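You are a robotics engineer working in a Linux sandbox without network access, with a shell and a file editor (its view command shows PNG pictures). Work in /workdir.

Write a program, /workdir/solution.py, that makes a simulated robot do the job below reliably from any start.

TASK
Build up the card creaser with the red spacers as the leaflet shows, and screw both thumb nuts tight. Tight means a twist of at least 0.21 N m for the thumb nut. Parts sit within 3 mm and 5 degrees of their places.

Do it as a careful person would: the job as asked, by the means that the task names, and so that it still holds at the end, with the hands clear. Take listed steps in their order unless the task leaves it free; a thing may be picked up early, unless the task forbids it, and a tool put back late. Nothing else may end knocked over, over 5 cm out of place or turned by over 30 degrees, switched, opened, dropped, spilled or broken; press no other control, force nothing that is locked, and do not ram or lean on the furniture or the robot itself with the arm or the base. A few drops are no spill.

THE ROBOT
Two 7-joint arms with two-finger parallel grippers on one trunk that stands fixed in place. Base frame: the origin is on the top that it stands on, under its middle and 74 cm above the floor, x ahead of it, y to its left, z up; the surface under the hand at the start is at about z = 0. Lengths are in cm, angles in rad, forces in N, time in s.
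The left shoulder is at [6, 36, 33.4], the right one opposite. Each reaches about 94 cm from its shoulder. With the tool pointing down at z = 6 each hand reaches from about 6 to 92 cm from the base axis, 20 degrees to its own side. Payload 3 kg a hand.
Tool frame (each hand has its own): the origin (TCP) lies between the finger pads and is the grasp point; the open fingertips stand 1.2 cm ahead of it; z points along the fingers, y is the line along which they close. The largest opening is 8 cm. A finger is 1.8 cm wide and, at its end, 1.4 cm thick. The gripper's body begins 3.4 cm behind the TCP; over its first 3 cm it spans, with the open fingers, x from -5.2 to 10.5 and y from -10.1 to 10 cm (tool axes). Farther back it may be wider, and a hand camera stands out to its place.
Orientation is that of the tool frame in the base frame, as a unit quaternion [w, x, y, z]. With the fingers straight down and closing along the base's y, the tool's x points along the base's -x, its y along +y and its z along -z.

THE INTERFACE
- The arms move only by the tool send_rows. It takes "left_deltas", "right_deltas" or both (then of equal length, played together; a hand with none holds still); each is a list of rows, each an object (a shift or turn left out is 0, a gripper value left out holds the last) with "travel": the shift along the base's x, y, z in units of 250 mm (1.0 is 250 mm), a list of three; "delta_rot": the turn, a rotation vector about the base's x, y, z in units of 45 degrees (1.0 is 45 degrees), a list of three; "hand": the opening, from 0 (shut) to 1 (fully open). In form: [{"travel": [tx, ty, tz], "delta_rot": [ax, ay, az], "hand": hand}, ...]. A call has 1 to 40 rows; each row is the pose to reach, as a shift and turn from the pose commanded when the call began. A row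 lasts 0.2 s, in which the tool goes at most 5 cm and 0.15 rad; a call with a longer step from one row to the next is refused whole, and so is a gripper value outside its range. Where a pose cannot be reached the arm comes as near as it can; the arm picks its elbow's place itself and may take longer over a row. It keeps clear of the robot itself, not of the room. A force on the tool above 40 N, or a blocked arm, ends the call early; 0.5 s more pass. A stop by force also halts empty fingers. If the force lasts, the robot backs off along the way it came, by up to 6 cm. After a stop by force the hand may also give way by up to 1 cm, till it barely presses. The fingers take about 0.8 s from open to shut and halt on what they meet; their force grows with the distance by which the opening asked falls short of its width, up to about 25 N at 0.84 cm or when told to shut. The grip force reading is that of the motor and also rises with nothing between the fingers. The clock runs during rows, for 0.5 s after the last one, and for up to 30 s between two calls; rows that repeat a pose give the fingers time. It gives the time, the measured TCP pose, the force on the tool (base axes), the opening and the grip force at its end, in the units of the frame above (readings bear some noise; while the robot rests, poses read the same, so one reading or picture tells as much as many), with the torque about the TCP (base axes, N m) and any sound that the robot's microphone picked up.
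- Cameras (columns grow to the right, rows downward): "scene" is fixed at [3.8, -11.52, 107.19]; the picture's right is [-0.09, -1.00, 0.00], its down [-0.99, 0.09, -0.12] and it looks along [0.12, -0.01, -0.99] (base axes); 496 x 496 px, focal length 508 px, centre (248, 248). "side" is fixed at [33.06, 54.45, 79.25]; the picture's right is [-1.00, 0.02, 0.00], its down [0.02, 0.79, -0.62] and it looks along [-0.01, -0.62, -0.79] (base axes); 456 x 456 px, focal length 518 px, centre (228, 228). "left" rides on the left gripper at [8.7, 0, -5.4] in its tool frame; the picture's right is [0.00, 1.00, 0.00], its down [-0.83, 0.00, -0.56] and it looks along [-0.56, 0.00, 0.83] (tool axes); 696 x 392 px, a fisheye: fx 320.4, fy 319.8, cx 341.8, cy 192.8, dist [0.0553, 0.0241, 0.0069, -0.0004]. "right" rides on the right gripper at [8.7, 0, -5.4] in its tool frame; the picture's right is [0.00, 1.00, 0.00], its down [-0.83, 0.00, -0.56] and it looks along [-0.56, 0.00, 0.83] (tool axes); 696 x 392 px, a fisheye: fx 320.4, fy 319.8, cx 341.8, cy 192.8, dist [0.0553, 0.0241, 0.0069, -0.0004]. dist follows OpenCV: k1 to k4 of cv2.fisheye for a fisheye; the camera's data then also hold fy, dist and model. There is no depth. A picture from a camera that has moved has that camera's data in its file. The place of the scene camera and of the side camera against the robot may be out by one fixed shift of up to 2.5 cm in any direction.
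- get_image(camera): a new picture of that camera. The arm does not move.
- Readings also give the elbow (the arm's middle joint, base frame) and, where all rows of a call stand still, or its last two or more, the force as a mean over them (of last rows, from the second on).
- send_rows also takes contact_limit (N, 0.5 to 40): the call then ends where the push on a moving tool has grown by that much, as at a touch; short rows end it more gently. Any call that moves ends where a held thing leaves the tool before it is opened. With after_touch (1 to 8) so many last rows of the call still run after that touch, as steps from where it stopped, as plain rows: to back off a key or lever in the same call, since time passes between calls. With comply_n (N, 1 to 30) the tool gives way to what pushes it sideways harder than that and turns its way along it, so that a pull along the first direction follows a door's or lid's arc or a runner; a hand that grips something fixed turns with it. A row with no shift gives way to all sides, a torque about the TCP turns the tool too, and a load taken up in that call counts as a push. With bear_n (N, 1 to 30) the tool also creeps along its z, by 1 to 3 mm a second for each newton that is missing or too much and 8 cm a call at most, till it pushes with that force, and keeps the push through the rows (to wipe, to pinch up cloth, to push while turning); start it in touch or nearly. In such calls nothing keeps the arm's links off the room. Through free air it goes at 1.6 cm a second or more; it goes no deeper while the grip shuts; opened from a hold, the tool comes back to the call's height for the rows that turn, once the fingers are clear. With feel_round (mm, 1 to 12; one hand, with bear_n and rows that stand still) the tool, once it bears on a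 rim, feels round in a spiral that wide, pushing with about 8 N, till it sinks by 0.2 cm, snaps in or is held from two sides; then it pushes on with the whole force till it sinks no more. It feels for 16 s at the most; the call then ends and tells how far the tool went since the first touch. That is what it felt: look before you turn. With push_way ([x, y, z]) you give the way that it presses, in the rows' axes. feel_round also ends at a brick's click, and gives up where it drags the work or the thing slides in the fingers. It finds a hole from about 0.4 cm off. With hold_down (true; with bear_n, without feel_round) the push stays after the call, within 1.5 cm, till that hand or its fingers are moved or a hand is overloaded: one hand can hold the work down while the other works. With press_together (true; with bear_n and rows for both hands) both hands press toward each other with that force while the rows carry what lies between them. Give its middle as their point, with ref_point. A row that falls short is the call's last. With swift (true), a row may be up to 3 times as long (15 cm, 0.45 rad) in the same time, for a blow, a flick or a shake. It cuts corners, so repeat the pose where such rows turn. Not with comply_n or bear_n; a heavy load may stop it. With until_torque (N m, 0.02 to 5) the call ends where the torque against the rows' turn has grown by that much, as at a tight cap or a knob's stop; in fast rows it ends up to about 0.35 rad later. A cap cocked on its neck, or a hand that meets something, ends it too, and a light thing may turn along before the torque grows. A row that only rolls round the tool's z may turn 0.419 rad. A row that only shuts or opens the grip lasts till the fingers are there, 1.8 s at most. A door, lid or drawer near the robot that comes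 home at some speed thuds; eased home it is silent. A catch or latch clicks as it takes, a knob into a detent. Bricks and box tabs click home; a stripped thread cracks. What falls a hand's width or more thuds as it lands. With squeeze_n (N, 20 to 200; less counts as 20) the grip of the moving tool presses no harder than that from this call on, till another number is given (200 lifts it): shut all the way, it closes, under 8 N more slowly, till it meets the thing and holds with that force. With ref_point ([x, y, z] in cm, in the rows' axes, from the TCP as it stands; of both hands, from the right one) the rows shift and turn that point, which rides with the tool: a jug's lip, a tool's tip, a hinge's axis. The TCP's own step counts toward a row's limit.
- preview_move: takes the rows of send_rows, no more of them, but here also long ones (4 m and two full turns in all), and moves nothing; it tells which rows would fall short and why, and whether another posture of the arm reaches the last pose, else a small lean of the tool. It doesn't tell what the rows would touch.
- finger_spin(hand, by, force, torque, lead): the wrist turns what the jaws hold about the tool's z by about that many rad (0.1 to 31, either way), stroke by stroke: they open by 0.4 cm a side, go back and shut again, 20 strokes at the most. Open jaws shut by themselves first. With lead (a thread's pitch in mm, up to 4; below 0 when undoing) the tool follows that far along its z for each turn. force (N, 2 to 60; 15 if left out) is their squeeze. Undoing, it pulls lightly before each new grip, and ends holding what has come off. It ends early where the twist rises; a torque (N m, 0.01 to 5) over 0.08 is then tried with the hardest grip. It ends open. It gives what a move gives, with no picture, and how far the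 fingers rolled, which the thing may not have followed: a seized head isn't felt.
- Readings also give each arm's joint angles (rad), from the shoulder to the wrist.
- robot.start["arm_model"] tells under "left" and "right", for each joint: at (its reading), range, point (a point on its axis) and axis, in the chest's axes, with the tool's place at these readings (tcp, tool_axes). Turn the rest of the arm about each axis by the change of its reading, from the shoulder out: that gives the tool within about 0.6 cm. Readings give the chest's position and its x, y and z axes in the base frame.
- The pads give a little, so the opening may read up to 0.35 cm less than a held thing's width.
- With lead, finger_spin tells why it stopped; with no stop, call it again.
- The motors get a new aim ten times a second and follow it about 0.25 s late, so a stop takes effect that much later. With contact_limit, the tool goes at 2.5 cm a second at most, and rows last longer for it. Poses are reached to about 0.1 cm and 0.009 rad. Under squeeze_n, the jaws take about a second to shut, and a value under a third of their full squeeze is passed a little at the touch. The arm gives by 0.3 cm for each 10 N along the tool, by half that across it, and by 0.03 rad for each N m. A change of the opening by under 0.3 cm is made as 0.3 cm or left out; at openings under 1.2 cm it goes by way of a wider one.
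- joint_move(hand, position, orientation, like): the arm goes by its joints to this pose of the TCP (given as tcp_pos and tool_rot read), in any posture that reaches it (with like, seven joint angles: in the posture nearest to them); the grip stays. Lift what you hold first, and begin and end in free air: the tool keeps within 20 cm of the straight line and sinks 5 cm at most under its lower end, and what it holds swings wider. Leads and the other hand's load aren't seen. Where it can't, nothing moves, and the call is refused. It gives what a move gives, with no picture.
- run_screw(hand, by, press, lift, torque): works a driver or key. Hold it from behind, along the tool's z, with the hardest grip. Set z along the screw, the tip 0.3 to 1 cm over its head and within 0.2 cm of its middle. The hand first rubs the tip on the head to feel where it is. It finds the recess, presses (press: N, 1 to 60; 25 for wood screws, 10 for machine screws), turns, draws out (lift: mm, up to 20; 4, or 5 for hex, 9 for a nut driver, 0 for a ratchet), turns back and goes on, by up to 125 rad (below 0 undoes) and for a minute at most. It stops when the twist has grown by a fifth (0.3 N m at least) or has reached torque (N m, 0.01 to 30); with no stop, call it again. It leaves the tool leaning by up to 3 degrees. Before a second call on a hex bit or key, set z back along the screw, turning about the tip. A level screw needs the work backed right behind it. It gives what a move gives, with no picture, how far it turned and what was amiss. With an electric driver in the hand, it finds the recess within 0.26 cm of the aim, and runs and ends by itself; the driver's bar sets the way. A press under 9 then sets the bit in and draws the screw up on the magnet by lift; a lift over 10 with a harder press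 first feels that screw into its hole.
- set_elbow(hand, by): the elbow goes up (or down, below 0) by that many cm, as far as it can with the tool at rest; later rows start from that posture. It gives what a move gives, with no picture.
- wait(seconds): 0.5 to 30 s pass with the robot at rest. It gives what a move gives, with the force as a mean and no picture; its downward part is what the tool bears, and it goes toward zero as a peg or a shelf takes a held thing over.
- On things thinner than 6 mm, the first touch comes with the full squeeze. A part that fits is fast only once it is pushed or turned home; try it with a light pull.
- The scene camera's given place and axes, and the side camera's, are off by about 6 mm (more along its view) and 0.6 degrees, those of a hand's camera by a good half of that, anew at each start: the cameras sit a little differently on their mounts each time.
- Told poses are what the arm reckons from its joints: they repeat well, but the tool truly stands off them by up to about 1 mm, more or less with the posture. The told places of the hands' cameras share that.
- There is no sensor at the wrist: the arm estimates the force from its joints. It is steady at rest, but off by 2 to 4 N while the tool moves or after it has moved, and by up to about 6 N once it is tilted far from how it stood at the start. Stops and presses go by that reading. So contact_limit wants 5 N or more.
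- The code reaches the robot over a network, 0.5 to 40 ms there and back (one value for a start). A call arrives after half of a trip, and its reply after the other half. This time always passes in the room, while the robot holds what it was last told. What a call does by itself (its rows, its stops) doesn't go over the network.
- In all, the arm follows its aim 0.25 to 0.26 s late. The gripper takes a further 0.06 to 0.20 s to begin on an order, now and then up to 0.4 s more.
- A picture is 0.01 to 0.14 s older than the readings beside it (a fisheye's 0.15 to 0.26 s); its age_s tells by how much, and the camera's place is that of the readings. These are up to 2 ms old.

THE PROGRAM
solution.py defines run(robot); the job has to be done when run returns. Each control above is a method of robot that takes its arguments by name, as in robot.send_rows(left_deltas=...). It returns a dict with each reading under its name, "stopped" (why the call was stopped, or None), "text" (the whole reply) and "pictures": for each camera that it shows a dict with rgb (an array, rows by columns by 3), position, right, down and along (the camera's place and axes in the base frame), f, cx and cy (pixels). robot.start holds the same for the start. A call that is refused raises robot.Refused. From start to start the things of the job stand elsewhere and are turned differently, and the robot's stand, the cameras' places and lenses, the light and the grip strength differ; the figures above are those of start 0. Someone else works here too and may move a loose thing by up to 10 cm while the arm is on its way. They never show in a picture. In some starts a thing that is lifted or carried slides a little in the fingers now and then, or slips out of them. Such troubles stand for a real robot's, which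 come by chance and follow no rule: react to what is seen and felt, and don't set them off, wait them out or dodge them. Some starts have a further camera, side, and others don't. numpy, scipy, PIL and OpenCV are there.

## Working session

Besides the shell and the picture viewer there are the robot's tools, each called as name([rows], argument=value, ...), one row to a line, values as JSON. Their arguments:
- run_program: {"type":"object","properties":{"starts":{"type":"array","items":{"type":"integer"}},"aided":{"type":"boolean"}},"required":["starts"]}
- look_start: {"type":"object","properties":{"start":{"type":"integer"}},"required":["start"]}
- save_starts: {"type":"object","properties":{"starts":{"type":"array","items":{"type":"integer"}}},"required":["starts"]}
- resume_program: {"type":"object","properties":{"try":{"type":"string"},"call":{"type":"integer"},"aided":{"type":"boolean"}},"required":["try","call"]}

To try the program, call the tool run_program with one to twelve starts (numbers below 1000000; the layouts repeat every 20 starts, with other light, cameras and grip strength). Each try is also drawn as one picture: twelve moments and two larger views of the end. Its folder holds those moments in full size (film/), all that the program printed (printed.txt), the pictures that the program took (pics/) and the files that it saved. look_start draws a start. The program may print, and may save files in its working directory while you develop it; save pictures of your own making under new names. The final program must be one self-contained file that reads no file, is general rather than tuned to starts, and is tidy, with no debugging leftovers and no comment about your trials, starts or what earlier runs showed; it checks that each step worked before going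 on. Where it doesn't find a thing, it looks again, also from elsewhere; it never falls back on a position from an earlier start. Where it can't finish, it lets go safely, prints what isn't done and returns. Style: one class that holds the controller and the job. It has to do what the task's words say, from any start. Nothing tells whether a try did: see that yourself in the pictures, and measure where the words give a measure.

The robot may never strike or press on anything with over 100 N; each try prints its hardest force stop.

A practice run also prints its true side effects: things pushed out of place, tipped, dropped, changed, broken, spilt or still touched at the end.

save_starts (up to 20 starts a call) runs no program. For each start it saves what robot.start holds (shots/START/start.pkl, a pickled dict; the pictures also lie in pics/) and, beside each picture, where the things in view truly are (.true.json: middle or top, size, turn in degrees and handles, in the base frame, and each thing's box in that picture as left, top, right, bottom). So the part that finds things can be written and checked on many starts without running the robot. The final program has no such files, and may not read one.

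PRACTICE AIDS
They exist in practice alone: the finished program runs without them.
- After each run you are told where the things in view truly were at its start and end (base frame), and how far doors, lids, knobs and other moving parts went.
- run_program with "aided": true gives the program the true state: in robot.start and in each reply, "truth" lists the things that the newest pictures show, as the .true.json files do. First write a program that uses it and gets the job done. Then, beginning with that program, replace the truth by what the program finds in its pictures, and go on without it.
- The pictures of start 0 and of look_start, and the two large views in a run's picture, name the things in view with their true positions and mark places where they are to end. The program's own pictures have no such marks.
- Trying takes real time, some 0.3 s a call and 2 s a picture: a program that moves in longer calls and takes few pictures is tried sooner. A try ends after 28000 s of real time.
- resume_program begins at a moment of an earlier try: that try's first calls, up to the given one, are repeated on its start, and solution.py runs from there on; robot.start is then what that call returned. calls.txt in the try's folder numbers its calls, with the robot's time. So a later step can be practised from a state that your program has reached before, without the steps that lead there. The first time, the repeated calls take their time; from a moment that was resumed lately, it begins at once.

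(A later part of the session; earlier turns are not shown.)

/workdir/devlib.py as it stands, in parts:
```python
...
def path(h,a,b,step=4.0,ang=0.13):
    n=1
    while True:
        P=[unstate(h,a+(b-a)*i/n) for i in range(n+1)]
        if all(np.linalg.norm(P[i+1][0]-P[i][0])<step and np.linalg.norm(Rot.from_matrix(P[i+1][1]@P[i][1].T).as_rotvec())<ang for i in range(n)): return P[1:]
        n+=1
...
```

run_program(starts=[252,255,257,259,260,261,262,263,273,276])

```text
start 252: the program ran to its end; ended at 1153 s after 619 calls; force stops 0; side effects: none; picture: runs/064_start252/film.png
truly, at the start (base frame, cm): steel collar middle [20.4, 13.6, 0.6], turned -108.0 degrees; creasing wheel middle [45.2, 28.6, 0.8], turned 157.0 degrees; long spacer middle [34.1, 37.7, 2.4], turned -20.0 degrees; creasing wheel middle [28.5, 17.9, 0.8], turned 143.0 degrees; steel collar middle [39.8, 8.3, 0.6], turned 57.0 degrees; steel collar middle [19.3, -38.4, 0.6], turned 30.0 degrees; rubber roller middle [31.4, -16.3, 0.8], turned -139.0 degrees; long spacer middle [31.1, -26.8, 2.4], turned -49.0 degrees; rubber roller middle [20.6, -22.7, 0.8], turned 123.0 degrees; steel collar middle [31.5, -4.6, 0.6], turned 155.0 degrees; shaft bridge middle [40.5, -0.6, 0.5], turned -76.0 degrees; thumb nut middle [11.9, 3.1, 0.9], turned -150.0 degrees; thumb nut middle [16.7, -11.1, 0.9], turned 98.0 degrees; creaser leaflet middle [58.7, -2.5, 13.3], turned -90.0 degrees
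truly, at the end (base frame, cm): steel collar middle [23.5, -5.8, 2.0], turned -123.0 degrees; creasing wheel middle [23.5, -0.1, 9.8], turned 112.0 degrees; long spacer middle [23.5, -5.8, 6.6], turned -34.0 degrees; creasing wheel middle [23.5, -0.2, 3.4], turned 128.0 degrees; steel collar middle [23.5, -0.1, 11.2], turned -38.0 degrees; steel collar middle [23.5, -5.8, 11.2], turned -120.0 degrees; rubber roller middle [23.5, -5.9, 3.4], turned -123.0 degrees; long spacer middle [23.5, -0.1, 6.6], turned -34.0 degrees; rubber roller middle [23.5, -5.9, 9.8], turned 137.0 degrees; steel collar middle [23.5, -0.1, 2.0], turned -123.0 degrees; shaft bridge middle [23.5, -3.0, 12.4], turned -90.0 degrees; thumb nut middle [23.5, -5.8, 13.8], turned 154.0 degrees; thumb nut middle [23.5, -0.1, 13.8], turned 92.0 degrees
Setback: the collar is not between the fingers.
The creaser is built and both nuts are tight.

start 255: the program ran to its end; ended at 1300 s after 712 calls; force stops 0; side effects: none; picture: runs/064_start255/film.png
truly, at the start (base frame, cm): steel collar middle [32.5, -13.2, 0.6], turned 74.0 degrees; creasing wheel middle [20.1, 39.2, 0.8], turned -106.0 degrees; long spacer middle [15.5, 21.0, 2.4], turned 144.0 degrees; creasing wheel middle [31.7, 34.0, 0.8], turned 111.0 degrees; steel collar middle [43.4, -6.0, 0.6], turned -71.0 degrees; steel collar middle [35.0, -5.0, 0.6], turned -62.0 degrees; rubber roller middle [11.8, -18.5, 0.8], turned -30.0 degrees; long spacer middle [26.4, -28.0, 2.4], turned 52.0 degrees; rubber roller middle [42.0, -28.9, 0.8], turned 104.0 degrees; steel collar middle [26.5, -22.0, 0.6], turned -175.0 degrees; shaft bridge middle [13.6, 2.7, 0.5], turned 65.0 degrees; thumb nut middle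 [31.3, 7.8, 0.9], turned 178.0 degrees; thumb nut middle [36.0, 3.1, 0.9], turned -165.0 degrees; creaser leaflet middle [58.6, -11.1, 13.3], turned -87.0 degrees; short spacer middle [25.0, -35.0, 1.6], turned -90.0 degrees
truly, at the end (base frame, cm): steel collar middle [23.5, -5.8, 2.0], turned 75.0 degrees; creasing wheel middle [23.5, -0.2, 9.8], turned -166.0 degrees; long spacer middle [23.5, -0.2, 6.6], turned 72.0 degrees; creasing wheel middle [23.5, -0.2, 3.4], turned 35.0 degrees; steel collar middle [23.5, -0.2, 11.2], turned 4.0 degrees; steel collar middle [23.5, -0.1, 2.0], turned -87.0 degrees; rubber roller middle [23.5, -5.8, 9.8], turned -37.0 degrees; long spacer middle [23.5, -5.9, 6.6], turned 52.0 degrees; rubber roller middle [23.5, -5.9, 3.4], turned 57.0 degrees; steel collar middle [23.5, -5.8, 11.2], turned -160.0 degrees; shaft bridge middle [23.5, -2.9, 12.4], turned -90.0 degrees; thumb nut middle [23.5, -0.2, 13.8], turned 78.0 degrees; thumb nut middle [23.5, -5.9, 13.8], turned 123.0 degrees
Setback: the roller slipped out of the fingers.
Setback: the spacer slipped out of the fingers.
Setback: the roller slipped out of the fingers.
The creaser is built and both nuts are tight.

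start 257: the program ran to its end; ended at 1139 s after 618 calls; force stops 0; side effects: none; picture: runs/064_start257/film.png
truly, at the start (base frame, cm): steel collar middle [29.7, 9.7, 0.6], turned -66.0 degrees; creasing wheel middle [11.9, -10.0, 0.8], turned 84.0 degrees; long spacer middle [20.6, 14.6, 2.4], turned 45.0 degrees; creasing wheel middle [34.6, 18.5, 0.8], turned 124.0 degrees; steel collar middle [31.6, -15.2, 0.6], turned -82.0 degrees; steel collar middle [36.2, -24.1, 0.6], turned 118.0 degrees; rubber roller middle [35.1, -46.8, 0.8], turned 178.0 degrees; long spacer middle [41.1, -18.2, 2.4], turned -58.0 degrees; rubber roller middle [34.3, 1.6, 0.8], turned 150.0 degrees; steel collar middle [37.3, 11.1, 0.6], turned -91.0 degrees; shaft bridge middle [8.1, 10.3, 0.5], turned 104.0 degrees; thumb nut middle [41.8, -12.2, 0.9], turned -120.0 degrees; thumb nut middle [3.5, -10.7, 0.9], turned 110.0 degrees; creaser leaflet middle [56.4, -5.1, 13.3], turned -91.0 degrees; short spacer middle [25.0, -35.0, 1.6], turned -90.0 degrees
truly, at the end (base frame, cm): steel collar middle [23.5, -0.1, 2.0], turned -78.0 degrees; creasing wheel middle [23.5, -0.1, 9.8], turned 9.0 degrees; long spacer middle [23.5, -0.1, 6.6], turned 31.0 degrees; creasing wheel middle [23.5, -0.1, 3.4], turned 125.0 degrees; steel collar middle [23.5, -5.8, 2.0], turned -13.0 degrees; steel collar middle [23.5, -5.9, 11.2], turned 134.0 degrees; rubber roller middle [23.5, -5.8, 9.8], turned -77.0 degrees; long spacer middle [23.5, -5.8, 6.6], turned 2.0 degrees; rubber roller middle [23.5, -5.9, 3.4], turned 93.0 degrees; steel collar middle [23.5, -0.1, 11.2], turned -136.0 degrees; shaft bridge middle [23.5, -2.9, 12.4], turned -90.0 degrees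; thumb nut middle [23.5, -0.1, 13.8], turned -142.0 degrees; thumb nut middle [23.5, -5.8, 13.8], turned -150.0 degrees
Setback: the roller is not between the fingers.
The creaser is built and both nuts are tight.

start 259: the program ran to its end; ended at 1136 s after 624 calls; force stops 0; side effects: none; picture: runs/064_start259/film.png
truly, at the start (base frame, cm): steel collar middle [4.2, 21.7, 0.6], turned 2.0 degrees; creasing wheel middle [13.9, 8.7, 0.8], turned 133.0 degrees; long spacer middle [20.4, 39.0, 2.4], turned -86.0 degrees; creasing wheel middle [31.0, 36.2, 0.8], turned -5.0 degrees; steel collar middle [30.1, 22.9, 0.6], turned -4.0 degrees; steel collar middle [36.8, -16.6, 0.6], turned -99.0 degrees; rubber roller middle [14.5, -13.2, 0.8], turned 90.0 degrees; long spacer middle [28.9, -32.1, 2.4], turned 105.0 degrees; rubber roller middle [40.6, -34.8, 0.8], turned 148.0 degrees; steel collar middle [32.0, -2.0, 0.6], turned -76.0 degrees; shaft bridge middle [36.5, 9.6, 0.5], turned 21.0 degrees; thumb nut middle [37.2, -22.1, 0.9], turned -84.0 degrees; thumb nut middle [13.7, -0.8, 0.9], turned 74.0 degrees; creaser leaflet middle [57.4, -1.0, 13.3], turned -89.0 degrees; short spacer middle [25.0, 39.0, 1.6], turned -90.0 degrees
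truly, at the end (base frame, cm): steel collar middle [23.5, 9.9, 11.2], turned 62.0 degrees; creasing wheel middle [23.5, 9.8, 9.8], turned 110.0 degrees; long spacer middle [23.5, 4.1, 6.6], turned 125.0 degrees; creasing wheel middle [23.5, 9.8, 3.4], turned 41.0 degrees; steel collar middle [23.5, 4.2, 2.0], turned -18.0 degrees; steel collar middle [23.5, 4.2, 11.2], turned -99.0 degrees; rubber roller middle [23.5, 4.1, 3.4], turned 119.0 degrees; long spacer middle [23.5, 9.8, 6.6], turned -177.0 degrees; rubber roller middle [23.5, 4.1, 9.8], turned -152.0 degrees; steel collar middle [23.5, 9.8, 2.0], turned -119.0 degrees; shaft bridge middle [23.6, 7.0, 12.4], turned -90.0 degrees; thumb nut middle [23.5, 9.8, 13.8], turned -145.0 degrees; thumb nut middle [23.5, 4.1, 13.8], turned -62.0 degrees
The creaser is built and both nuts are tight.

start 260: the program ran to its end; ended at 1189 s after 640 calls; force stops 0; side effects: none; picture: runs/064_start260/film.png
truly, at the start (base frame, cm): steel collar middle [15.7, 0.8, 0.6], turned 99.0 degrees; creasing wheel middle [17.5, 22.4, 0.8], turned 59.0 degrees; long spacer middle [38.2, 26.4, 2.4], turned -80.0 degrees; creasing wheel middle [32.6, 14.7, 0.8], turned -110.0 degrees; steel collar middle [33.4, -7.4, 0.6], turned 88.0 degrees; steel collar middle [25.2, 13.5, 0.6], turned 100.0 degrees; rubber roller middle [40.4, -9.9, 0.8], turned -103.0 degrees; long spacer middle [29.6, -45.7, 2.4], turned 34.0 degrees; rubber roller middle [30.6, -14.4, 0.8], turned 89.0 degrees; steel collar middle [9.5, -24.1, 0.6], turned -140.0 degrees; shaft bridge middle [35.4, -23.8, 0.5], turned 29.0 degrees; thumb nut middle [13.7, -14.2, 0.9], turned -8.0 degrees; thumb nut middle [33.0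, -36.5, 0.9], turned -2.0 degrees; creaser leaflet middle [57.3, -10.5, 13.3], turned -90.0 degrees; short spacer middle [25.0, -35.0, 1.6], turned -90.0 degrees
truly, at the end (base frame, cm): steel collar middle [23.5, -0.1, 11.2], turned 96.0 degrees; creasing wheel middle [23.5, -0.2, 9.8], turned 29.0 degrees; long spacer middle [23.5, -0.2, 6.6], turned -80.0 degrees; creasing wheel middle [23.5, -0.2, 3.4], turned -110.0 degrees; steel collar middle [23.5, -0.1, 2.0], turned 58.0 degrees; steel collar middle [23.5, -5.9, 2.0], turned 85.0 degrees; rubber roller middle [23.5, -5.8, 9.8], turned -43.0 degrees; long spacer middle [23.5, -5.9, 6.6], turned -146.0 degrees; rubber roller middle [23.5, -5.8, 3.4], turned 104.0 degrees; steel collar middle [23.5, -5.8, 11.2], turned 47.0 degrees; shaft bridge middle [23.6, -2.9, 12.4], turned 90.0 degrees; thumb nut middle [23.5, -0.1, 13.8], turned -81.0 degrees; thumb nut middle [23.5, -5.8, 13.8], turned -62.0 degrees
Setback: the collar is no longer where it was.
The creaser is built and both nuts are tight.

start 261: the program ran to its end; ended at 1115 s after 617 calls; force stops 1, the hardest at 40 N; side effects: none; picture: runs/064_start261/film.png
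truly, at the start (base frame, cm): steel collar middle [31.4, 37.9, 0.6], turned 99.0 degrees; creasing wheel middle [6.8, 12.4, 0.8], turned -142.0 degrees; long spacer middle [26.6, 27.3, 2.4], turned -90.0 degrees; creasing wheel middle [44.9, 43.7, 0.8], turned -177.0 degrees; steel collar middle [30.4, 21.7, 0.6], turned 65.0 degrees; steel collar middle [11.8, -18.0, 0.6], turned 159.0 degrees; rubber roller middle [32.6, -29.4, 0.8], turned -173.0 degrees; long spacer middle [24.4, -14.2, 2.4], turned 86.0 degrees; rubber roller middle [37.4, -0.4, 0.8], turned -109.0 degrees; steel collar middle [37.6, 25.9, 0.6], turned -167.0 degrees; shaft bridge middle [38.6, 12.1, 0.5], turned 113.0 degrees; thumb nut middle [47.0, 26.4, 0.9], turned 103.0 degrees; thumb nut middle [21.3, -8.1, 0.9], turned -55.0 degrees; creaser leaflet middle [58.4, -3.3, 13.3], turned -87.0 degrees; short spacer middle [25.0, 39.0, 1.6], turned -90.0 degrees
truly, at the end (base frame, cm): steel collar middle [23.5, 4.2, 11.2], turned 144.0 degrees; creasing wheel middle [23.5, 9.8, 9.8], turned -142.0 degrees; long spacer middle [23.5, 4.1, 6.6], turned -60.0 degrees; creasing wheel middle [23.5, 9.9, 3.4], turned -116.0 degrees; steel collar middle [23.5, 9.9, 2.0], turned 168.0 degrees; steel collar middle [23.5, 9.9, 11.2], turned -140.0 degrees; rubber roller middle [23.5, 4.1, 9.8], turned -173.0 degrees; long spacer middle [23.5, 9.9, 6.6], turned 101.0 degrees; rubber roller middle [23.5, 4.2, 3.4], turned -111.0 degrees; steel collar middle [23.5, 4.2, 2.0], turned 161.0 degrees; shaft bridge middle [23.5, 7.1, 12.4], turned 90.0 degrees; thumb nut middle [23.5, 4.2, 13.8], turned -39.0 degrees; thumb nut middle [23.5, 9.9, 13.8], turned -151.0 degrees
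The creaser is built and both nuts are tight.

start 262: the program ran to its end; ended at 1413 s after 843 calls; force stops 0; side effects: none; picture: runs/064_start262/film.png
truly, at the start (base frame, cm): steel collar middle [14.0, 25.5, 0.6], turned -2.0 degrees; creasing wheel middle [24.6, 36.1, 0.8], turned -89.0 degrees; long spacer middle [9.6, 16.6, 2.4], turned 30.0 degrees; creasing wheel middle [33.7, 12.0, 0.8], turned -99.0 degrees; steel collar middle [31.9, 32.8, 0.6], turned 162.0 degrees; steel collar middle [10.9, 9.8, 0.6], turned 177.0 degrees; rubber roller middle [35.7, -18.4, 0.8], turned -170.0 degrees; long spacer middle [39.3, -28.4, 2.4], turned -113.0 degrees; rubber roller middle [11.4, -12.3, 0.8], turned -103.0 degrees; steel collar middle [36.2, -41.8, 0.6], turned 82.0 degrees; shaft bridge middle [24.4, 18.9, 0.5], turned -75.0 degrees; thumb nut middle [28.5, -15.3, 0.9], turned 134.0 degrees; thumb nut middle [16.7, -22.4, 0.9], turned -21.0 degrees; creaser leaflet middle [56.2, -9.7, 13.3], turned -102.0 degrees; short spacer middle [25.0, -35.0, 1.6], turned -90.0 degrees
truly, at the end (base frame, cm): steel collar middle [23.5, -5.8, 11.2], turned 96.0 degrees; creasing wheel middle [23.5, -0.1, 9.8], turned 121.0 degrees; long spacer middle [23.5, -5.8, 6.6], turned -15.0 degrees; creasing wheel middle [23.5, -0.2, 3.4], turned -106.0 degrees; steel collar middle [23.5, -0.1, 2.0], turned 142.0 degrees; steel collar middle [23.5, -0.1, 11.2], turned -123.0 degrees; rubber roller middle [23.5, -5.9, 3.4], turned 151.0 degrees; long spacer middle [23.5, -0.2, 6.6], turned 166.0 degrees; rubber roller middle [23.5, -5.9, 9.8], turned -15.0 degrees; steel collar middle [23.5, -5.9, 2.0], turned -90.0 degrees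; shaft bridge middle [23.5, -3.0, 12.4], turned -90.0 degrees; thumb nut middle [23.5, -0.1, 13.8], turned 58.0 degrees; thumb nut middle [23.5, -5.9, 13.8], turned -65.0 degrees
Setback: the wheel slipped out of the fingers.
Setback: the wheel slipped out of the fingers.
Setback: the roller slipped out of the fingers.
The creaser is built and both nuts are tight.

start 263: the program ran to its end; ended at 1126 s after 639 calls; force stops 0; side effects: none; picture: runs/064_start263/film.png
truly, at the start (base frame, cm): steel collar middle [41.3, 19.4, 0.6], turned -127.0 degrees; creasing wheel middle [27.6, 32.1, 0.8], turned 101.0 degrees; long spacer middle [36.0, 33.4, 2.4], turned -144.0 degrees; creasing wheel middle [7.7, 13.4, 0.8], turned 117.0 degrees; steel collar middle [30.7, 15.4, 0.6], turned 135.0 degrees; steel collar middle [12.9, 6.1, 0.6], turned -104.0 degrees; rubber roller middle [41.7, -9.9, 0.8], turned -161.0 degrees; long spacer middle [31.6, -24.6, 2.4], turned -59.0 degrees; rubber roller middle [42.8, -22.6, 0.8], turned -51.0 degrees; steel collar middle [32.1, -11.8, 0.6], turned 39.0 degrees; shaft bridge middle [42.1, 1.7, 0.5], turned -63.0 degrees; thumb nut middle [28.6, -1.9, 0.9], turned -93.0 degrees; thumb nut middle [31.5, 23.9, 0.9], turned 13.0 degrees; creaser leaflet middle [58.7, 12.9, 13.3], turned -92.0 degrees
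truly, at the end (base frame, cm): steel collar middle [23.5, 9.9, 11.2], turned -68.0 degrees; creasing wheel middle [23.5, 9.9, 3.4], turned 22.0 degrees; long spacer middle [23.5, 4.1, 6.6], turned -144.0 degrees; creasing wheel middle [23.5, 9.8, 9.8], turned -108.0 degrees; steel collar middle [23.5, 9.8, 2.0], turned -138.0 degrees; steel collar middle [23.5, 4.2, 2.0], turned 122.0 degrees; rubber roller middle [23.5, 4.2, 3.4], turned -131.0 degrees; long spacer middle [23.5, 9.9, 6.6], turned -29.0 degrees; rubber roller middle [23.5, 4.1, 9.8], turned -51.0 degrees; steel collar middle [23.5, 4.1, 11.2], turned 39.0 degrees; shaft bridge middle [23.4, 7.0, 12.4], turned -90.0 degrees; thumb nut middle [23.5, 4.1, 13.8], turned 127.0 degrees; thumb nut middle [23.5, 9.8, 13.8], turned -98.0 degrees
The creaser is built and both nuts are tight.

start 273: the program ran to its end; ended at 1217 s after 709 calls; force stops 0; side effects: none; picture: runs/064_start273/film.png
truly, at the start (base frame, cm): steel collar middle [12.0, 12.5, 0.6], turned -158.0 degrees; creasing wheel middle [40.6, 28.5, 0.8], turned 156.0 degrees; long spacer middle [15.9, 29.7, 2.4], turned -74.0 degrees; creasing wheel middle [32.6, 45.0, 0.8], turned -46.0 degrees; steel collar middle [26.9, 26.7, 0.6], turned 81.0 degrees; steel collar middle [17.3, -30.0, 0.6], turned 140.0 degrees; rubber roller middle [35.8, 15.7, 0.8], turned 153.0 degrees; long spacer middle [23.0, -20.0, 2.4], turned -11.0 degrees; rubber roller middle [42.0, -11.8, 0.8], turned 137.0 degrees; steel collar middle [8.2, -15.2, 0.6], turned -95.0 degrees; shaft bridge middle [31.4, 0.4, 0.5], turned -105.0 degrees; thumb nut middle [42.6, -0.6, 0.9], turned 144.0 degrees; thumb nut middle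 [12.7, -3.3, 0.9], turned -162.0 degrees; short spacer middle [25.0, 39.0, 1.6], turned -90.0 degrees; creaser leaflet middle [57.0, 17.5, 13.3], turned -87.0 degrees
truly, at the end (base frame, cm): steel collar middle [23.5, 9.9, 2.0], turned 111.0 degrees; creasing wheel middle [23.5, 9.8, 3.4], turned -131.0 degrees; long spacer middle [23.5, 4.2, 6.6], turned 61.0 degrees; creasing wheel middle [23.5, 9.8, 9.8], turned 178.0 degrees; steel collar middle [23.5, 4.2, 2.0], turned -71.0 degrees; steel collar middle [23.5, 4.2, 11.2], turned 138.0 degrees; rubber roller middle [23.5, 4.1, 3.4], turned 169.0 degrees; long spacer middle [23.5, 9.8, 6.6], turned 17.0 degrees; rubber roller middle [23.5, 4.1, 9.8], turned 135.0 degrees; steel collar middle [23.5, 9.9, 11.2], turned -21.0 degrees; shaft bridge middle [23.5, 7.0, 12.4], turned -90.0 degrees; thumb nut middle [23.5, 9.9, 13.8], turned 111.0 degrees; thumb nut middle [23.5, 4.2, 13.8], turned -46.0 degrees
The creaser is built and both nuts are tight.

start 276: the program ran to its end; ended at 1082 s after 596 calls; force stops 0; side effects: none; picture: runs/064_start276/film.png
truly, at the start (base frame, cm): steel collar middle [11.4, 22.4, 0.6], turned -65.0 degrees; creasing wheel middle [40.7, 17.9, 0.8], turned -73.0 degrees; long spacer middle [20.4, 26.4, 2.4], turned -164.0 degrees; creasing wheel middle [31.3, 22.0, 0.8], turned -84.0 degrees; steel collar middle [41.6, -14.0, 0.6], turned 32.0 degrees; steel collar middle [39.4, -6.7, 0.6], turned -105.0 degrees; rubber roller middle [25.2, -21.4, 0.8], turned -138.0 degrees; long spacer middle [32.3, -26.1, 2.4], turned 89.0 degrees; rubber roller middle [12.6, -4.3, 0.8], turned -56.0 degrees; steel collar middle [27.2, 10.3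, 0.6], turned 153.0 degrees; shaft bridge middle [8.6, -12.3, 0.5], turned 10.0 degrees; thumb nut middle [35.9, -13.9, 0.9], turned 34.0 degrees; thumb nut middle [34.0, -19.4, 0.9], turned 98.0 degrees; creaser leaflet middle [57.9, 1.6, 13.3], turned -96.0 degrees; short spacer middle [25.0, 29.0, 1.6], turned -90.0 degrees
truly, at the end (base frame, cm): steel collar middle [23.5, -5.8, 11.2], turned -19.0 degrees; creasing wheel middle [23.5, -0.1, 9.8], turned -118.0 degrees; long spacer middle [23.5, -5.8, 6.6], turned 60.0 degrees; creasing wheel middle [23.5, -0.2, 3.4], turned -102.0 degrees; steel collar middle [23.5, -0.1, 11.2], turned 106.0 degrees; steel collar middle [23.5, -5.8, 2.0], turned -42.0 degrees; rubber roller middle [23.5, -5.9, 3.4], turned -156.0 degrees; long spacer middle [23.5, -0.2, 6.6], turned 104.0 degrees; rubber roller middle [23.5, -5.9, 9.8], turned 34.0 degrees; steel collar middle [23.5, -0.1, 2.0], turned 136.0 degrees; shaft bridge middle [23.5, -3.0, 12.4], turned 90.0 degrees; thumb nut middle [23.5, -0.2, 13.8], turned -56.0 degrees; thumb nut middle [23.5, -5.9, 13.8], turned 22.0 degrees
The creaser is built and both nuts are tight.
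```

```bash
cd /workdir && cat > dur.py <<'EOF'
import sys
def load(p):
    r=[l.split() for l in open(p)]; t=[float(x[1]) for x in r]
    return [(int(x[0]),x[3],round(t[i]-(t[i-1] if i else 0),1)) for i,x in enumerate(r)]
for p in sys.argv[1:]:
    c=load(p); k=next(i for i,x in enumerate(c) if x[1]=='finger_spin')
    print(p); print(' '.join(f"{n}{ {'send_rows':'s','finger_spin':'F','joint_move':'j','preview_move':'p'}[m]}{d}" for n,m,d in c[k-4:] if m not in('wait','get_image','joint_move','preview_move')))
EOF
python dur.py runs/064_start261/calls.txt runs/062_start241/calls.txt runs/048_start211/calls.txt runs/063_start251/calls.txt
```

```text
runs/064_start261/calls.txt
544s2.4 545s2.1 546s2.3 547F63.1 548F69.9 549s2.7 550s1.1 551s5.1 552s0.9 553s2.1 554s0.9 555s5.1 556s0.9 557s2.1 558s0.9 559s5.1 560s0.9 561F11.9 562s0.7 563s1.1 570s0.8 578s4.1 581s1.1 584s1.6 590s2.4 591s2.1 592s1.6 593F64.0 594F69.5 595s2.7 596s1.1 597s5.1 598s1.0 599s2.0 600s1.0 601s5.1 602s0.9 603s2.1 604s0.9 605s5.1 606s0.9 607F11.9 608s0.7 609s1.1
runs/062_start241/calls.txt
541s2.4 542s2.1 543s2.3 544F61.6 545F68.7 546s2.6 547s1.1 548s5.1 549s1.0 550s2.1 551s1.1 552s5.2 553s0.9 554s2.1 555s1.2 556s5.1 557s1.1 558F13.5 559s0.8 560s1.1 567s0.9 575s4.2 578s1.0 581s1.5 587s2.4 588s2.1 589s1.9 590F61.9 591F68.7 592s2.8 593s1.6 594s5.1 595s1.4 596s2.1 597s1.0 598s5.2 599s0.9 600s2.1 601s1.2 602s5.1 603s1.4 604F11.8 605s0.7 606s1.2
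runs/048_start211/calls.txt
577s2.9 578s2.2 579s2.1 580F62.5 581F71.4 582s2.3 583s0.9 584s5.1 585s1.1 586s2.1 587s0.9 588s5.6 589s1.1 590s2.3 591s1.1 592s5.1 593s0.9 594F11.9 595s0.7 596s1.2 603s1.6 609s4.1 612s1.0 615s1.6 620s4.1 621s0.9 622s1.5 625s1.1 630s4.1 633s1.0 636s1.5 644s2.6 645s2.1 646s1.7 647F64.5 648F70.8 649s2.7 650s1.1 651s5.1 652s0.9 653s2.1 654s1.2 655s5.1 656s0.9 657s2.2 658s1.1 659s5.1 660s0.9 661F12.7 662s0.8 663s1.1
runs/063_start251/calls.txt
538s2.4 539s2.1 540s2.0 541F61.8 542F69.0 543s2.5 544s1.6 545s5.1 546s1.0 547s2.0 548s1.2 549s5.1 550s0.9 551s2.1 552s1.1 553s5.1 554s0.9 555F12.5 556s0.7 557s1.1 564s1.3 570s4.1 573s1.1 576s1.5 581s4.1 582s1.1 583s1.5 586s1.0 591s4.1 594s1.0 597s1.5 605s2.4 606s2.1 607s1.8 608F62.1 609F67.6 610s2.7 611s1.1 612s5.1 613s1.0 614s2.1 615s0.9 616s5.1 617s0.9 618s2.1 619s0.9 620s5.1 621s1.3 622F11.8 623s0.7 624s1.1
```

```bash
cd /workdir && cat peek.py && cp peek.py solution.py && python - <<'EOF'
from dur import load
import sys
EOF
python - <<'EOF'
import sys; sys.argv=['x']
sys.path.insert(0,'/workdir')
from dur import load
for p in ('/workdir/runs/064_start261/calls.txt','/workdir/runs/062_start241/calls.txt'):
    c=load(p); print(' '.join(f"{n}:{d}" for n,m,d in c[:545] if m=='send_rows'))
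EOF
```

```text
def run(robot):
    s=robot.start
    print([l for l in s.get('text','').split('\n') if not l.startswith(('left','chest'))])
63:8.4 71:4.1 74:1.2 77:1.5 83:8.5 84:0.9 85:1.7 92:0.9 98:4.1 101:1.0 104:1.5 111:8.5 112:0.9 113:1.7 120:1.6 128:4.1 131:1.4 134:1.5 142:4.1 143:0.9 144:1.5 147:1.4 155:4.1 158:1.4 161:1.5 168:8.5 169:0.9 170:1.7 177:1.7 185:4.9 188:1.4 191:1.6 198:6.0 199:2.1 203:8.5 204:0.9 205:1.7 212:1.7 217:4.1 220:1.1 223:1.6 228:4.3 229:0.9 230:1.5 233:1.4 241:4.1 244:0.9 247:1.5 254:8.5 255:0.9 256:1.7 263:1.2 269:4.2 272:0.9 275:1.5 282:4.1 283:0.9 284:1.5 287:1.0 292:4.1 295:0.9 298:1.5 305:8.5 306:0.9 307:1.7 314:1.3 321:4.2 324:1.4 327:1.5 334:4.1 335:0.9 336:1.7 339:0.9 346:4.1 349:1.7 352:1.5 359:8.5 360:1.0 361:1.7 368:1.3 376:4.8 379:1.5 382:1.5 388:8.5 389:0.9 390:1.7 397:1.6 402:4.2 405:1.0 408:1.5 413:4.1 414:0.9 415:1.5 418:1.4 426:4.1 429:1.0 432:1.5 439:6.7 440:0.9 441:1.5 448:1.0 454:4.2 457:1.1 460:1.5 465:4.1 466:0.9 467:1.5 470:1.1 475:4.1 478:1.0 481:1.5 488:6.7 489:1.1 490:1.5 497:1.3 502:4.1 505:1.2 508:1.5 515:4.9 516:0.9 517:1.3 524:1.4 531:4.1 534:1.0 537:2.3 544:2.4 545:2.1
63:8.6 69:4.1 72:1.2 75:1.6 81:5.6 82:2.0 86:7.3 87:0.9 88:1.6 95:1.0 101:4.1 104:1.2 107:1.5 114:8.5 115:0.9 116:1.8 123:1.6 131:4.1 134:1.5 137:1.6 145:4.1 146:1.0 147:1.5 150:1.6 158:4.1 161:2.2 164:1.6 171:8.5 172:1.4 173:1.7 180:1.8 188:4.2 191:1.5 194:1.6 201:8.5 202:0.9 203:1.8 210:2.0 215:4.2 218:1.0 221:1.5 226:4.1 227:0.9 228:1.6 231:1.5 239:4.1 242:1.0 245:1.5 252:8.6 253:0.9 254:1.7 261:1.2 267:4.2 270:1.2 273:1.5 278:4.1 279:0.9 280:1.6 283:1.2 288:4.1 291:0.9 294:1.5 301:8.6 302:0.9 303:1.7 310:1.5 317:4.2 320:1.7 323:1.6 330:4.1 331:1.0 332:1.5 335:1.0 342:4.1 345:1.5 348:1.7 355:8.5 356:1.2 357:1.7 364:1.4 372:4.1 375:1.7 378:1.6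 384:8.5 385:0.9 386:1.8 393:1.8 398:4.2 401:1.2 404:1.5 409:4.2 410:0.9 411:1.5 414:1.6 422:4.1 425:1.2 428:1.6 435:6.8 436:0.9 437:1.5 444:1.4 451:4.1 454:1.2 457:1.6 462:4.1 463:1.0 464:1.5 467:1.2 472:4.1 475:1.0 478:1.6 485:6.7 486:1.0 487:1.5 494:1.4 499:4.1 502:1.0 505:1.5 512:4.9 513:0.9 514:1.3 521:1.4 528:4.1 531:1.0 534:1.5 541:2.4 542:2.1 543:2.3
```

resume_program(try="064_start261", call=548)

```text
start 261: the program ran to its end; ended at 852 s after 0 calls; force stops 1, the hardest at 40 N; side effects: none; picture: runs/065_start261/film.png
truly, at the start (base frame, cm): steel collar middle [31.4, 37.9, 0.6], turned 99.0 degrees; creasing wheel middle [6.8, 12.4, 0.8], turned -142.0 degrees; long spacer middle [26.6, 27.3, 2.4], turned -90.0 degrees; creasing wheel middle [44.9, 43.7, 0.8], turned -177.0 degrees; steel collar middle [30.4, 21.7, 0.6], turned 65.0 degrees; steel collar middle [11.8, -18.0, 0.6], turned 159.0 degrees; rubber roller middle [32.6, -29.4, 0.8], turned -173.0 degrees; long spacer middle [24.4, -14.2, 2.4], turned 86.0 degrees; rubber roller middle [37.4, -0.4, 0.8], turned -109.0 degrees; steel collar middle [37.6, 25.9, 0.6], turned -167.0 degrees; shaft bridge middle [38.6, 12.1, 0.5], turned 113.0 degrees; thumb nut middle [47.0, 26.4, 0.9], turned 103.0 degrees; thumb nut middle [21.3, -8.1, 0.9], turned -55.0 degrees; creaser leaflet middle [58.4, -3.3, 13.3], turned -87.0 degrees; short spacer middle [25.0, 39.0, 1.6], turned -90.0 degrees
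truly, at the end (base frame, cm): steel collar middle [23.5, 4.2, 11.2], turned 144.0 degrees; creasing wheel middle [23.5, 9.8, 9.8], turned -142.0 degrees; long spacer middle [23.5, 4.1, 6.6], turned -60.0 degrees; creasing wheel middle [23.5, 9.9, 3.4], turned -116.0 degrees; steel collar middle [23.5, 9.9, 2.0], turned 168.0 degrees; steel collar middle [23.5, 9.9, 11.2], turned -140.0 degrees; rubber roller middle [23.5, 4.1, 9.8], turned -173.0 degrees; long spacer middle [23.5, 9.9, 6.6], turned 101.0 degrees; rubber roller middle [23.5, 4.2, 3.4], turned -111.0 degrees; steel collar middle [23.5, 4.2, 2.0], turned 161.0 degrees; shaft bridge middle [23.5, 7.1, 12.4], turned 90.0 degrees; thumb nut middle [47.0, 26.4, 0.9], turned 103.0 degrees; thumb nut middle [23.5, 9.9, 13.8], turned -141.0 degrees; short spacer middle [25.0, 39.0, 1.6], turned -90.0 degrees; creaser leaflet middle [58.4, -3.3, 13.3], turned -87.0 degrees; short spacer middle [25.0, -25.0, 1.6], turned -90.0 degrees
['t: 852.0', 'right_tcp_pos: [23.5, 9.83, 14.34]', 'right_tool_rot: [0.005, -0.457, 0.889, -0.001]', 'right_force: [-0.5, -0.9, 0.7]', 'right_mean force: [-0.48, -0.91, 0.66]', 'right_torque: [0.16, -0.17, 0.09]', 'right_opening: 4.17', 'right_grip_force: 0.0', 'right_joint angles: [0.696, 0.175, 0.496, 2.435, -0.175, 0.552, 0.386]', 'right_elbow: [13.21, -24.9, 63.29]', 'stops so far: 1, the hardest at 40 N', 'fingers rolled: 14.87', 'strokes: 7', 'stopped: the twist at the wrist rose to the torque asked for']
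```

resume_program(try="064_start261", call=547)

```text
start 261: the program ran to its end; ended at 782 s after 0 calls; force stops 1, the hardest at 40 N; side effects: none; picture: runs/066_start261/film.png
truly, at the start (base frame, cm): steel collar middle [31.4, 37.9, 0.6], turned 99.0 degrees; creasing wheel middle [6.8, 12.4, 0.8], turned -142.0 degrees; long spacer middle [26.6, 27.3, 2.4], turned -90.0 degrees; creasing wheel middle [44.9, 43.7, 0.8], turned -177.0 degrees; steel collar middle [30.4, 21.7, 0.6], turned 65.0 degrees; steel collar middle [11.8, -18.0, 0.6], turned 159.0 degrees; rubber roller middle [32.6, -29.4, 0.8], turned -173.0 degrees; long spacer middle [24.4, -14.2, 2.4], turned 86.0 degrees; rubber roller middle [37.4, -0.4, 0.8], turned -109.0 degrees; steel collar middle [37.6, 25.9, 0.6], turned -167.0 degrees; shaft bridge middle [38.6, 12.1, 0.5], turned 113.0 degrees; thumb nut middle [47.0, 26.4, 0.9], turned 103.0 degrees; thumb nut middle [21.3, -8.1, 0.9], turned -55.0 degrees; creaser leaflet middle [58.4, -3.3, 13.3], turned -87.0 degrees; short spacer middle [25.0, 39.0, 1.6], turned -90.0 degrees
truly, at the end (base frame, cm): steel collar middle [23.5, 4.2, 11.2], turned 144.0 degrees; creasing wheel middle [23.5, 9.8, 9.8], turned -142.0 degrees; long spacer middle [23.5, 4.1, 6.6], turned -60.0 degrees; creasing wheel middle [23.5, 9.9, 3.4], turned -116.0 degrees; steel collar middle [23.5, 9.9, 2.0], turned 168.0 degrees; steel collar middle [23.5, 9.9, 11.2], turned -140.0 degrees; rubber roller middle [23.5, 4.1, 9.8], turned -173.0 degrees; long spacer middle [23.5, 9.9, 6.6], turned 101.0 degrees; rubber roller middle [23.5, 4.2, 3.4], turned -111.0 degrees; steel collar middle [23.5, 4.2, 2.0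], turned 161.0 degrees; shaft bridge middle [23.5, 7.1, 12.4], turned 90.0 degrees; thumb nut middle [47.0, 26.4, 0.9], turned 103.0 degrees; thumb nut middle [23.5, 9.9, 14.1], turned 13.0 degrees; short spacer middle [25.0, 39.0, 1.6], turned -90.0 degrees; creaser leaflet middle [58.4, -3.3, 13.3], turned -87.0 degrees; short spacer middle [25.0, -25.0, 1.6], turned -90.0 degrees
['t: 782.1', 'right_tcp_pos: [23.48, 9.85, 14.81]', 'right_tool_rot: [-0.001, 0.223, 0.975, 0.003]', 'right_force: [-2.6, -0.9, 0.3]', 'right_mean force: [-2.72, -0.69, 0.16]', 'right_torque: [0.21, -0.33, 0.08]', 'right_opening: 4.21', 'right_grip_force: 0.0', 'right_joint angles: [0.908, 0.15, 0.291, 2.435, -0.075, 0.56, 1.71]', 'right_elbow: [11.81, -24.7, 63.49]', 'stops so far: 1, the hardest at 40 N', 'fingers rolled: 16.93', 'strokes: 6']
```

resume_program(try="064_start261", call=376)

```text
start 261: the program ran to its end; ended at 508 s after 0 calls; force stops 1, the hardest at 40 N; side effects: none; picture: runs/067_start261/film.png
truly, at the start (base frame, cm): steel collar middle [31.4, 37.9, 0.6], turned 99.0 degrees; creasing wheel middle [6.8, 12.4, 0.8], turned -142.0 degrees; long spacer middle [26.6, 27.3, 2.4], turned -90.0 degrees; creasing wheel middle [44.9, 43.7, 0.8], turned -177.0 degrees; steel collar middle [30.4, 21.7, 0.6], turned 65.0 degrees; steel collar middle [11.8, -18.0, 0.6], turned 159.0 degrees; rubber roller middle [32.6, -29.4, 0.8], turned -173.0 degrees; long spacer middle [24.4, -14.2, 2.4], turned 86.0 degrees; rubber roller middle [37.4, -0.4, 0.8], turned -109.0 degrees; steel collar middle [37.6, 25.9, 0.6], turned -167.0 degrees; shaft bridge middle [38.6, 12.1, 0.5], turned 113.0 degrees; thumb nut middle [47.0, 26.4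, 0.9], turned 103.0 degrees; thumb nut middle [21.3, -8.1, 0.9], turned -55.0 degrees; creaser leaflet middle [58.4, -3.3, 13.3], turned -87.0 degrees; short spacer middle [25.0, 39.0, 1.6], turned -90.0 degrees
truly, at the end (base frame, cm): steel collar middle [31.4, 37.9, 0.6], turned 99.0 degrees; creasing wheel middle [23.5, 9.8, 9.8], turned -142.0 degrees; long spacer middle [23.5, 4.1, 6.6], turned -60.0 degrees; creasing wheel middle [23.5, 9.9, 3.4], turned -116.0 degrees; steel collar middle [23.5, 9.9, 2.0], turned 168.0 degrees; steel collar middle [11.8, -18.0, 0.6], turned 159.0 degrees; rubber roller middle [32.6, -29.4, 0.8], turned -173.0 degrees; long spacer middle [23.5, 9.9, 6.6], turned 101.0 degrees; rubber roller middle [23.5, 4.2, 3.4], turned -111.0 degrees; steel collar middle [23.5, 4.2, 2.0], turned 161.0 degrees; shaft bridge middle [38.6, 12.1, 0.5], turned 113.0 degrees; thumb nut middle [47.0, 26.4, 0.9], turned 103.0 degrees; thumb nut middle [21.3, -8.1, 0.9], turned -55.0 degrees; short spacer middle [25.0, -25.0, 1.6], turned -90.0 degrees; creaser leaflet middle [58.4, -3.3, 13.3], turned -87.0 degrees
['t: 507.6', 'right_tcp_pos: [36.99, -44.03, 46.06]', 'right_tool_rot: [-0.002, 0.0, 1.0, -0.001]', 'right_force: [-1.0, -0.5, 0.1]', 'right_torque: [0.18, -0.19, -0.02]', 'right_opening: 6.57', 'right_grip_force: 0.0', 'right_joint angles: [-0.258, -0.757, 0.005, 2.419, 0.0, 1.484, -0.255]', 'right_elbow: [-9.19, -32.01, 62.01]', 'stops so far: 1, the hardest at 40 N']
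```

resume_program(try="064_start261", call=198)

```text
start 261: the program ran to its end; ended at 272 s after 0 calls; force stops 0; side effects: crease roller is still touched; picture: runs/068_start261/film.png
truly, at the start (base frame, cm): steel collar middle [31.4, 37.9, 0.6], turned 99.0 degrees; creasing wheel middle [6.8, 12.4, 0.8], turned -142.0 degrees; long spacer middle [26.6, 27.3, 2.4], turned -90.0 degrees; creasing wheel middle [44.9, 43.7, 0.8], turned -177.0 degrees; steel collar middle [30.4, 21.7, 0.6], turned 65.0 degrees; steel collar middle [11.8, -18.0, 0.6], turned 159.0 degrees; rubber roller middle [32.6, -29.4, 0.8], turned -173.0 degrees; long spacer middle [24.4, -14.2, 2.4], turned 86.0 degrees; rubber roller middle [37.4, -0.4, 0.8], turned -109.0 degrees; steel collar middle [37.6, 25.9, 0.6], turned -167.0 degrees; shaft bridge middle [38.6, 12.1, 0.5], turned 113.0 degrees; thumb nut middle [47.0, 26.4, 0.9], turned 103.0 degrees; thumb nut middle [21.3, -8.1, 0.9], turned -55.0 degrees; creaser leaflet middle [58.4, -3.3, 13.3], turned -87.0 degrees; short spacer middle [25.0, 39.0, 1.6], turned -90.0 degrees
truly, at the end (base frame, cm): steel collar middle [31.4, 37.9, 0.6], turned 99.0 degrees; creasing wheel middle [6.8, 12.4, 0.8], turned -142.0 degrees; long spacer middle [26.6, 27.3, 2.4], turned -90.0 degrees; creasing wheel middle [23.5, 9.9, 3.4], turned -116.0 degrees; steel collar middle [23.5, 9.9, 2.0], turned 168.0 degrees; steel collar middle [11.8, -18.0, 0.6], turned 159.0 degrees; rubber roller middle [32.6, -29.4, 0.8], turned -173.0 degrees; long spacer middle [24.4, -14.2, 2.4], turned 86.0 degrees; rubber roller middle [23.5, 4.1, 12.4], turned -108.0 degrees; steel collar middle [23.5,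 4.2, 2.0], turned 161.0 degrees; shaft bridge middle [38.6, 12.1, 0.5], turned 113.0 degrees; thumb nut middle [47.0, 26.4, 0.9], turned 103.0 degrees; thumb nut middle [21.3, -8.1, 0.9], turned -55.0 degrees; short spacer middle [25.0, -25.0, 1.6], turned -90.0 degrees; creaser leaflet middle [58.4, -3.3, 13.3], turned -87.0 degrees; short spacer middle [25.0, 39.0, 1.6], turned -90.0 degrees
['t: 271.9', 'right_tcp_pos: [37.03, -44.03, 46.04]', 'right_tool_rot: [-0.001, -0.001, 1.0, 0.0]', 'right_force: [-0.6, -0.1, 0.3]', 'right_torque: [0.21, -0.14, 0.15]', 'right_opening: 6.62', 'right_grip_force: 0.0', 'right_joint angles: [-0.258, -0.757, 0.003, 2.419, 0.002, 1.48, -0.258]', 'right_elbow: [-9.21, -31.99, 62.0]', "stopped in row 27 (left hand): the force on the tool changed by as much as was asked; the commanded pose now lies on the row's line, as far along as the tool got"]
```

resume_program(try="064_start261", call=203)

```text
start 261: the program ran to its end; ended at 284 s after 0 calls; force stops 0; side effects: crease roller is still touched; picture: runs/069_start261/film.png
truly, at the start (base frame, cm): steel collar middle [31.4, 37.9, 0.6], turned 99.0 degrees; creasing wheel middle [6.8, 12.4, 0.8], turned -142.0 degrees; long spacer middle [26.6, 27.3, 2.4], turned -90.0 degrees; creasing wheel middle [44.9, 43.7, 0.8], turned -177.0 degrees; steel collar middle [30.4, 21.7, 0.6], turned 65.0 degrees; steel collar middle [11.8, -18.0, 0.6], turned 159.0 degrees; rubber roller middle [32.6, -29.4, 0.8], turned -173.0 degrees; long spacer middle [24.4, -14.2, 2.4], turned 86.0 degrees; rubber roller middle [37.4, -0.4, 0.8], turned -109.0 degrees; steel collar middle [37.6, 25.9, 0.6], turned -167.0 degrees; shaft bridge middle [38.6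, 12.1, 0.5], turned 113.0 degrees; thumb nut middle [47.0, 26.4, 0.9], turned 103.0 degrees; thumb nut middle [21.3, -8.1, 0.9], turned -55.0 degrees; creaser leaflet middle [58.4, -3.3, 13.3], turned -87.0 degrees; short spacer middle [25.0, 39.0, 1.6], turned -90.0 degrees
truly, at the end (base frame, cm): steel collar middle [31.4, 37.9, 0.6], turned 99.0 degrees; creasing wheel middle [6.8, 12.4, 0.8], turned -142.0 degrees; long spacer middle [26.6, 27.3, 2.4], turned -90.0 degrees; creasing wheel middle [23.5, 9.9, 3.4], turned -116.0 degrees; steel collar middle [11.8, -18.0, 0.6], turned 159.0 degrees; rubber roller middle [32.6, -29.4, 0.8], turned -173.0 degrees; long spacer middle [24.4, -14.2, 2.4], turned 86.0 degrees; rubber roller middle [23.5, 4.1, 10.2], turned -108.0 degrees; steel collar middle [23.5, 4.2, 2.0], turned 161.0 degrees; shaft bridge middle [38.6, 12.1, 0.5], turned 113.0 degrees; thumb nut middle [47.0, 26.4, 0.9], turned 103.0 degrees; thumb nut middle [21.3, -8.1, 0.9], turned -55.0 degrees; short spacer middle [25.0, -25.0, 1.6], turned -90.0 degrees; creaser leaflet middle [58.4, -3.3, 13.3], turned -87.0 degrees; short spacer middle [25.0, 39.0, 1.6], turned -90.0 degrees
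['t: 284.2', 'right_tcp_pos: [37.02, -44.03, 46.04]', 'right_tool_rot: [-0.001, -0.001, 1.0, 0.0]', 'right_force: [-0.5, -0.1, 0.3]', 'right_torque: [0.24, -0.1, 0.15]', 'right_opening: 6.62', 'right_grip_force: 0.0', 'right_joint angles: [-0.258, -0.757, 0.003, 2.419, 0.002, 1.48, -0.258]', 'right_elbow: [-9.21, -31.99, 62.0]']
```

resume_program(try="064_start261", call=314)

```text
start 261: the program ran to its end; ended at 421 s after 0 calls; force stops 1, the hardest at 40 N; side effects: none; picture: runs/070_start261/film.png
truly, at the start (base frame, cm): steel collar middle [31.4, 37.9, 0.6], turned 99.0 degrees; creasing wheel middle [6.8, 12.4, 0.8], turned -142.0 degrees; long spacer middle [26.6, 27.3, 2.4], turned -90.0 degrees; creasing wheel middle [44.9, 43.7, 0.8], turned -177.0 degrees; steel collar middle [30.4, 21.7, 0.6], turned 65.0 degrees; steel collar middle [11.8, -18.0, 0.6], turned 159.0 degrees; rubber roller middle [32.6, -29.4, 0.8], turned -173.0 degrees; long spacer middle [24.4, -14.2, 2.4], turned 86.0 degrees; rubber roller middle [37.4, -0.4, 0.8], turned -109.0 degrees; steel collar middle [37.6, 25.9, 0.6], turned -167.0 degrees; shaft bridge middle [38.6, 12.1, 0.5], turned 113.0 degrees; thumb nut middle [47.0, 26.4, 0.9], turned 103.0 degrees; thumb nut middle [21.3, -8.1, 0.9], turned -55.0 degrees; creaser leaflet middle [58.4, -3.3, 13.3], turned -87.0 degrees; short spacer middle [25.0, 39.0, 1.6], turned -90.0 degrees
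truly, at the end (base frame, cm): steel collar middle [31.4, 37.9, 0.6], turned 99.0 degrees; creasing wheel middle [6.8, 12.4, 0.8], turned -142.0 degrees; long spacer middle [23.5, 4.1, 6.6], turned -60.0 degrees; creasing wheel middle [23.5, 9.9, 3.4], turned -116.0 degrees; steel collar middle [11.8, -18.0, 0.6], turned 159.0 degrees; rubber roller middle [32.6, -29.4, 0.8], turned -173.0 degrees; long spacer middle [23.5, 9.9, 6.6], turned 101.0 degrees; rubber roller middle [23.5, 4.2, 3.4], turned -111.0 degrees; steel collar middle [23.5, 4.2, 2.0], turned 161.0 degrees; shaft bridge middle [38.6, 12.1, 0.5], turned 113.0 degrees; thumb nut middle [47.0, 26.4, 0.9], turned 103.0 degrees; thumb nut middle [21.3, -8.1, 0.9], turned -55.0 degrees; short spacer middle [25.0, -25.0, 1.6], turned -90.0 degrees; creaser leaflet middle [58.4, -3.3, 13.3], turned -87.0 degrees; short spacer middle [25.0, 39.0, 1.6], turned -90.0 degrees
['t: 421.2', 'right_tcp_pos: [23.57, 4.12, 18.62]', 'right_tool_rot: [0.0, 1.0, -0.003, -0.002]', 'right_force: [-0.3, -1.4, 0.7]', 'right_mean force: [-0.28, -1.35, 0.62]', 'right_torque: [0.23, -0.18, 0.15]', 'right_opening: 6.64', 'right_grip_force: 0.0', 'right_joint angles: [1.091, -0.077, 0.068, 2.59, 0.014, 0.63, -1.99]', 'right_elbow: [8.21, -30.6, 65.49]', "right joints allow a turn about the tool's z of: [4.014, -1.571]", 'stops so far: 1, the hardest at 40 N']
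```

resume_program(try="064_start261", call=228)

```text
start 261: the program ran to its end; ended at 313 s after 0 calls; force stops 1, the hardest at 40 N; side effects: crease spacer is still touched; picture: runs/071_start261/film.png
truly, at the start (base frame, cm): steel collar middle [31.4, 37.9, 0.6], turned 99.0 degrees; creasing wheel middle [6.8, 12.4, 0.8], turned -142.0 degrees; long spacer middle [26.6, 27.3, 2.4], turned -90.0 degrees; creasing wheel middle [44.9, 43.7, 0.8], turned -177.0 degrees; steel collar middle [30.4, 21.7, 0.6], turned 65.0 degrees; steel collar middle [11.8, -18.0, 0.6], turned 159.0 degrees; rubber roller middle [32.6, -29.4, 0.8], turned -173.0 degrees; long spacer middle [24.4, -14.2, 2.4], turned 86.0 degrees; rubber roller middle [37.4, -0.4, 0.8], turned -109.0 degrees; steel collar middle [37.6, 25.9, 0.6], turned -167.0 degrees; shaft bridge middle [38.6, 12.1, 0.5], turned 113.0 degrees; thumb nut middle [47.0, 26.4, 0.9], turned 103.0 degrees; thumb nut middle [21.3, -8.1, 0.9], turned -55.0 degrees; creaser leaflet middle [58.4, -3.3, 13.3], turned -87.0 degrees; short spacer middle [25.0, 39.0, 1.6], turned -90.0 degrees
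truly, at the end (base frame, cm): steel collar middle [31.4, 37.9, 0.6], turned 99.0 degrees; creasing wheel middle [6.8, 12.4, 0.8], turned -142.0 degrees; long spacer middle [26.6, 27.3, 2.4], turned -90.0 degrees; creasing wheel middle [23.5, 9.9, 3.4], turned -116.0 degrees; steel collar middle [11.8, -18.0, 0.6], turned 159.0 degrees; rubber roller middle [32.6, -29.4, 0.8], turned -173.0 degrees; long spacer middle [31.6, -7.1, 2.4], turned 102.0 degrees; rubber roller middle [23.5, 4.2, 3.4], turned -111.0 degrees; steel collar middle [23.5, 4.2, 2.0], turned 161.0 degrees; shaft bridge middle [38.6, 12.1, 0.5], turned 113.0 degrees; thumb nut middle [47.0, 26.4, 0.9], turned 103.0 degrees; thumb nut middle [21.3, -8.1, 0.9], turned -55.0 degrees; short spacer middle [25.0, -25.0, 1.6], turned -90.0 degrees; creaser leaflet middle [58.4, -3.3, 13.3], turned -87.0 degrees
['t: 313.2', 'right_tcp_pos: [37.02, -44.03, 46.04]', 'right_tool_rot: [-0.001, -0.001, 1.0, 0.0]', 'right_force: [-0.5, 0.1, 0.4]', 'right_torque: [0.24, 0.0, 0.04]', 'right_opening: 6.62', 'right_grip_force: 0.0', 'right_joint angles: [-0.258, -0.757, 0.003, 2.419, 0.002, 1.48, -0.257]', 'right_elbow: [-9.21, -31.99, 62.0]', 'stops so far: 1, the hardest at 40 N', 'stopped in row 18 (left hand): the force on the tool passed its limit at 40 N (the readings are from after the stop); the commanded pose is now the measured one']
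```

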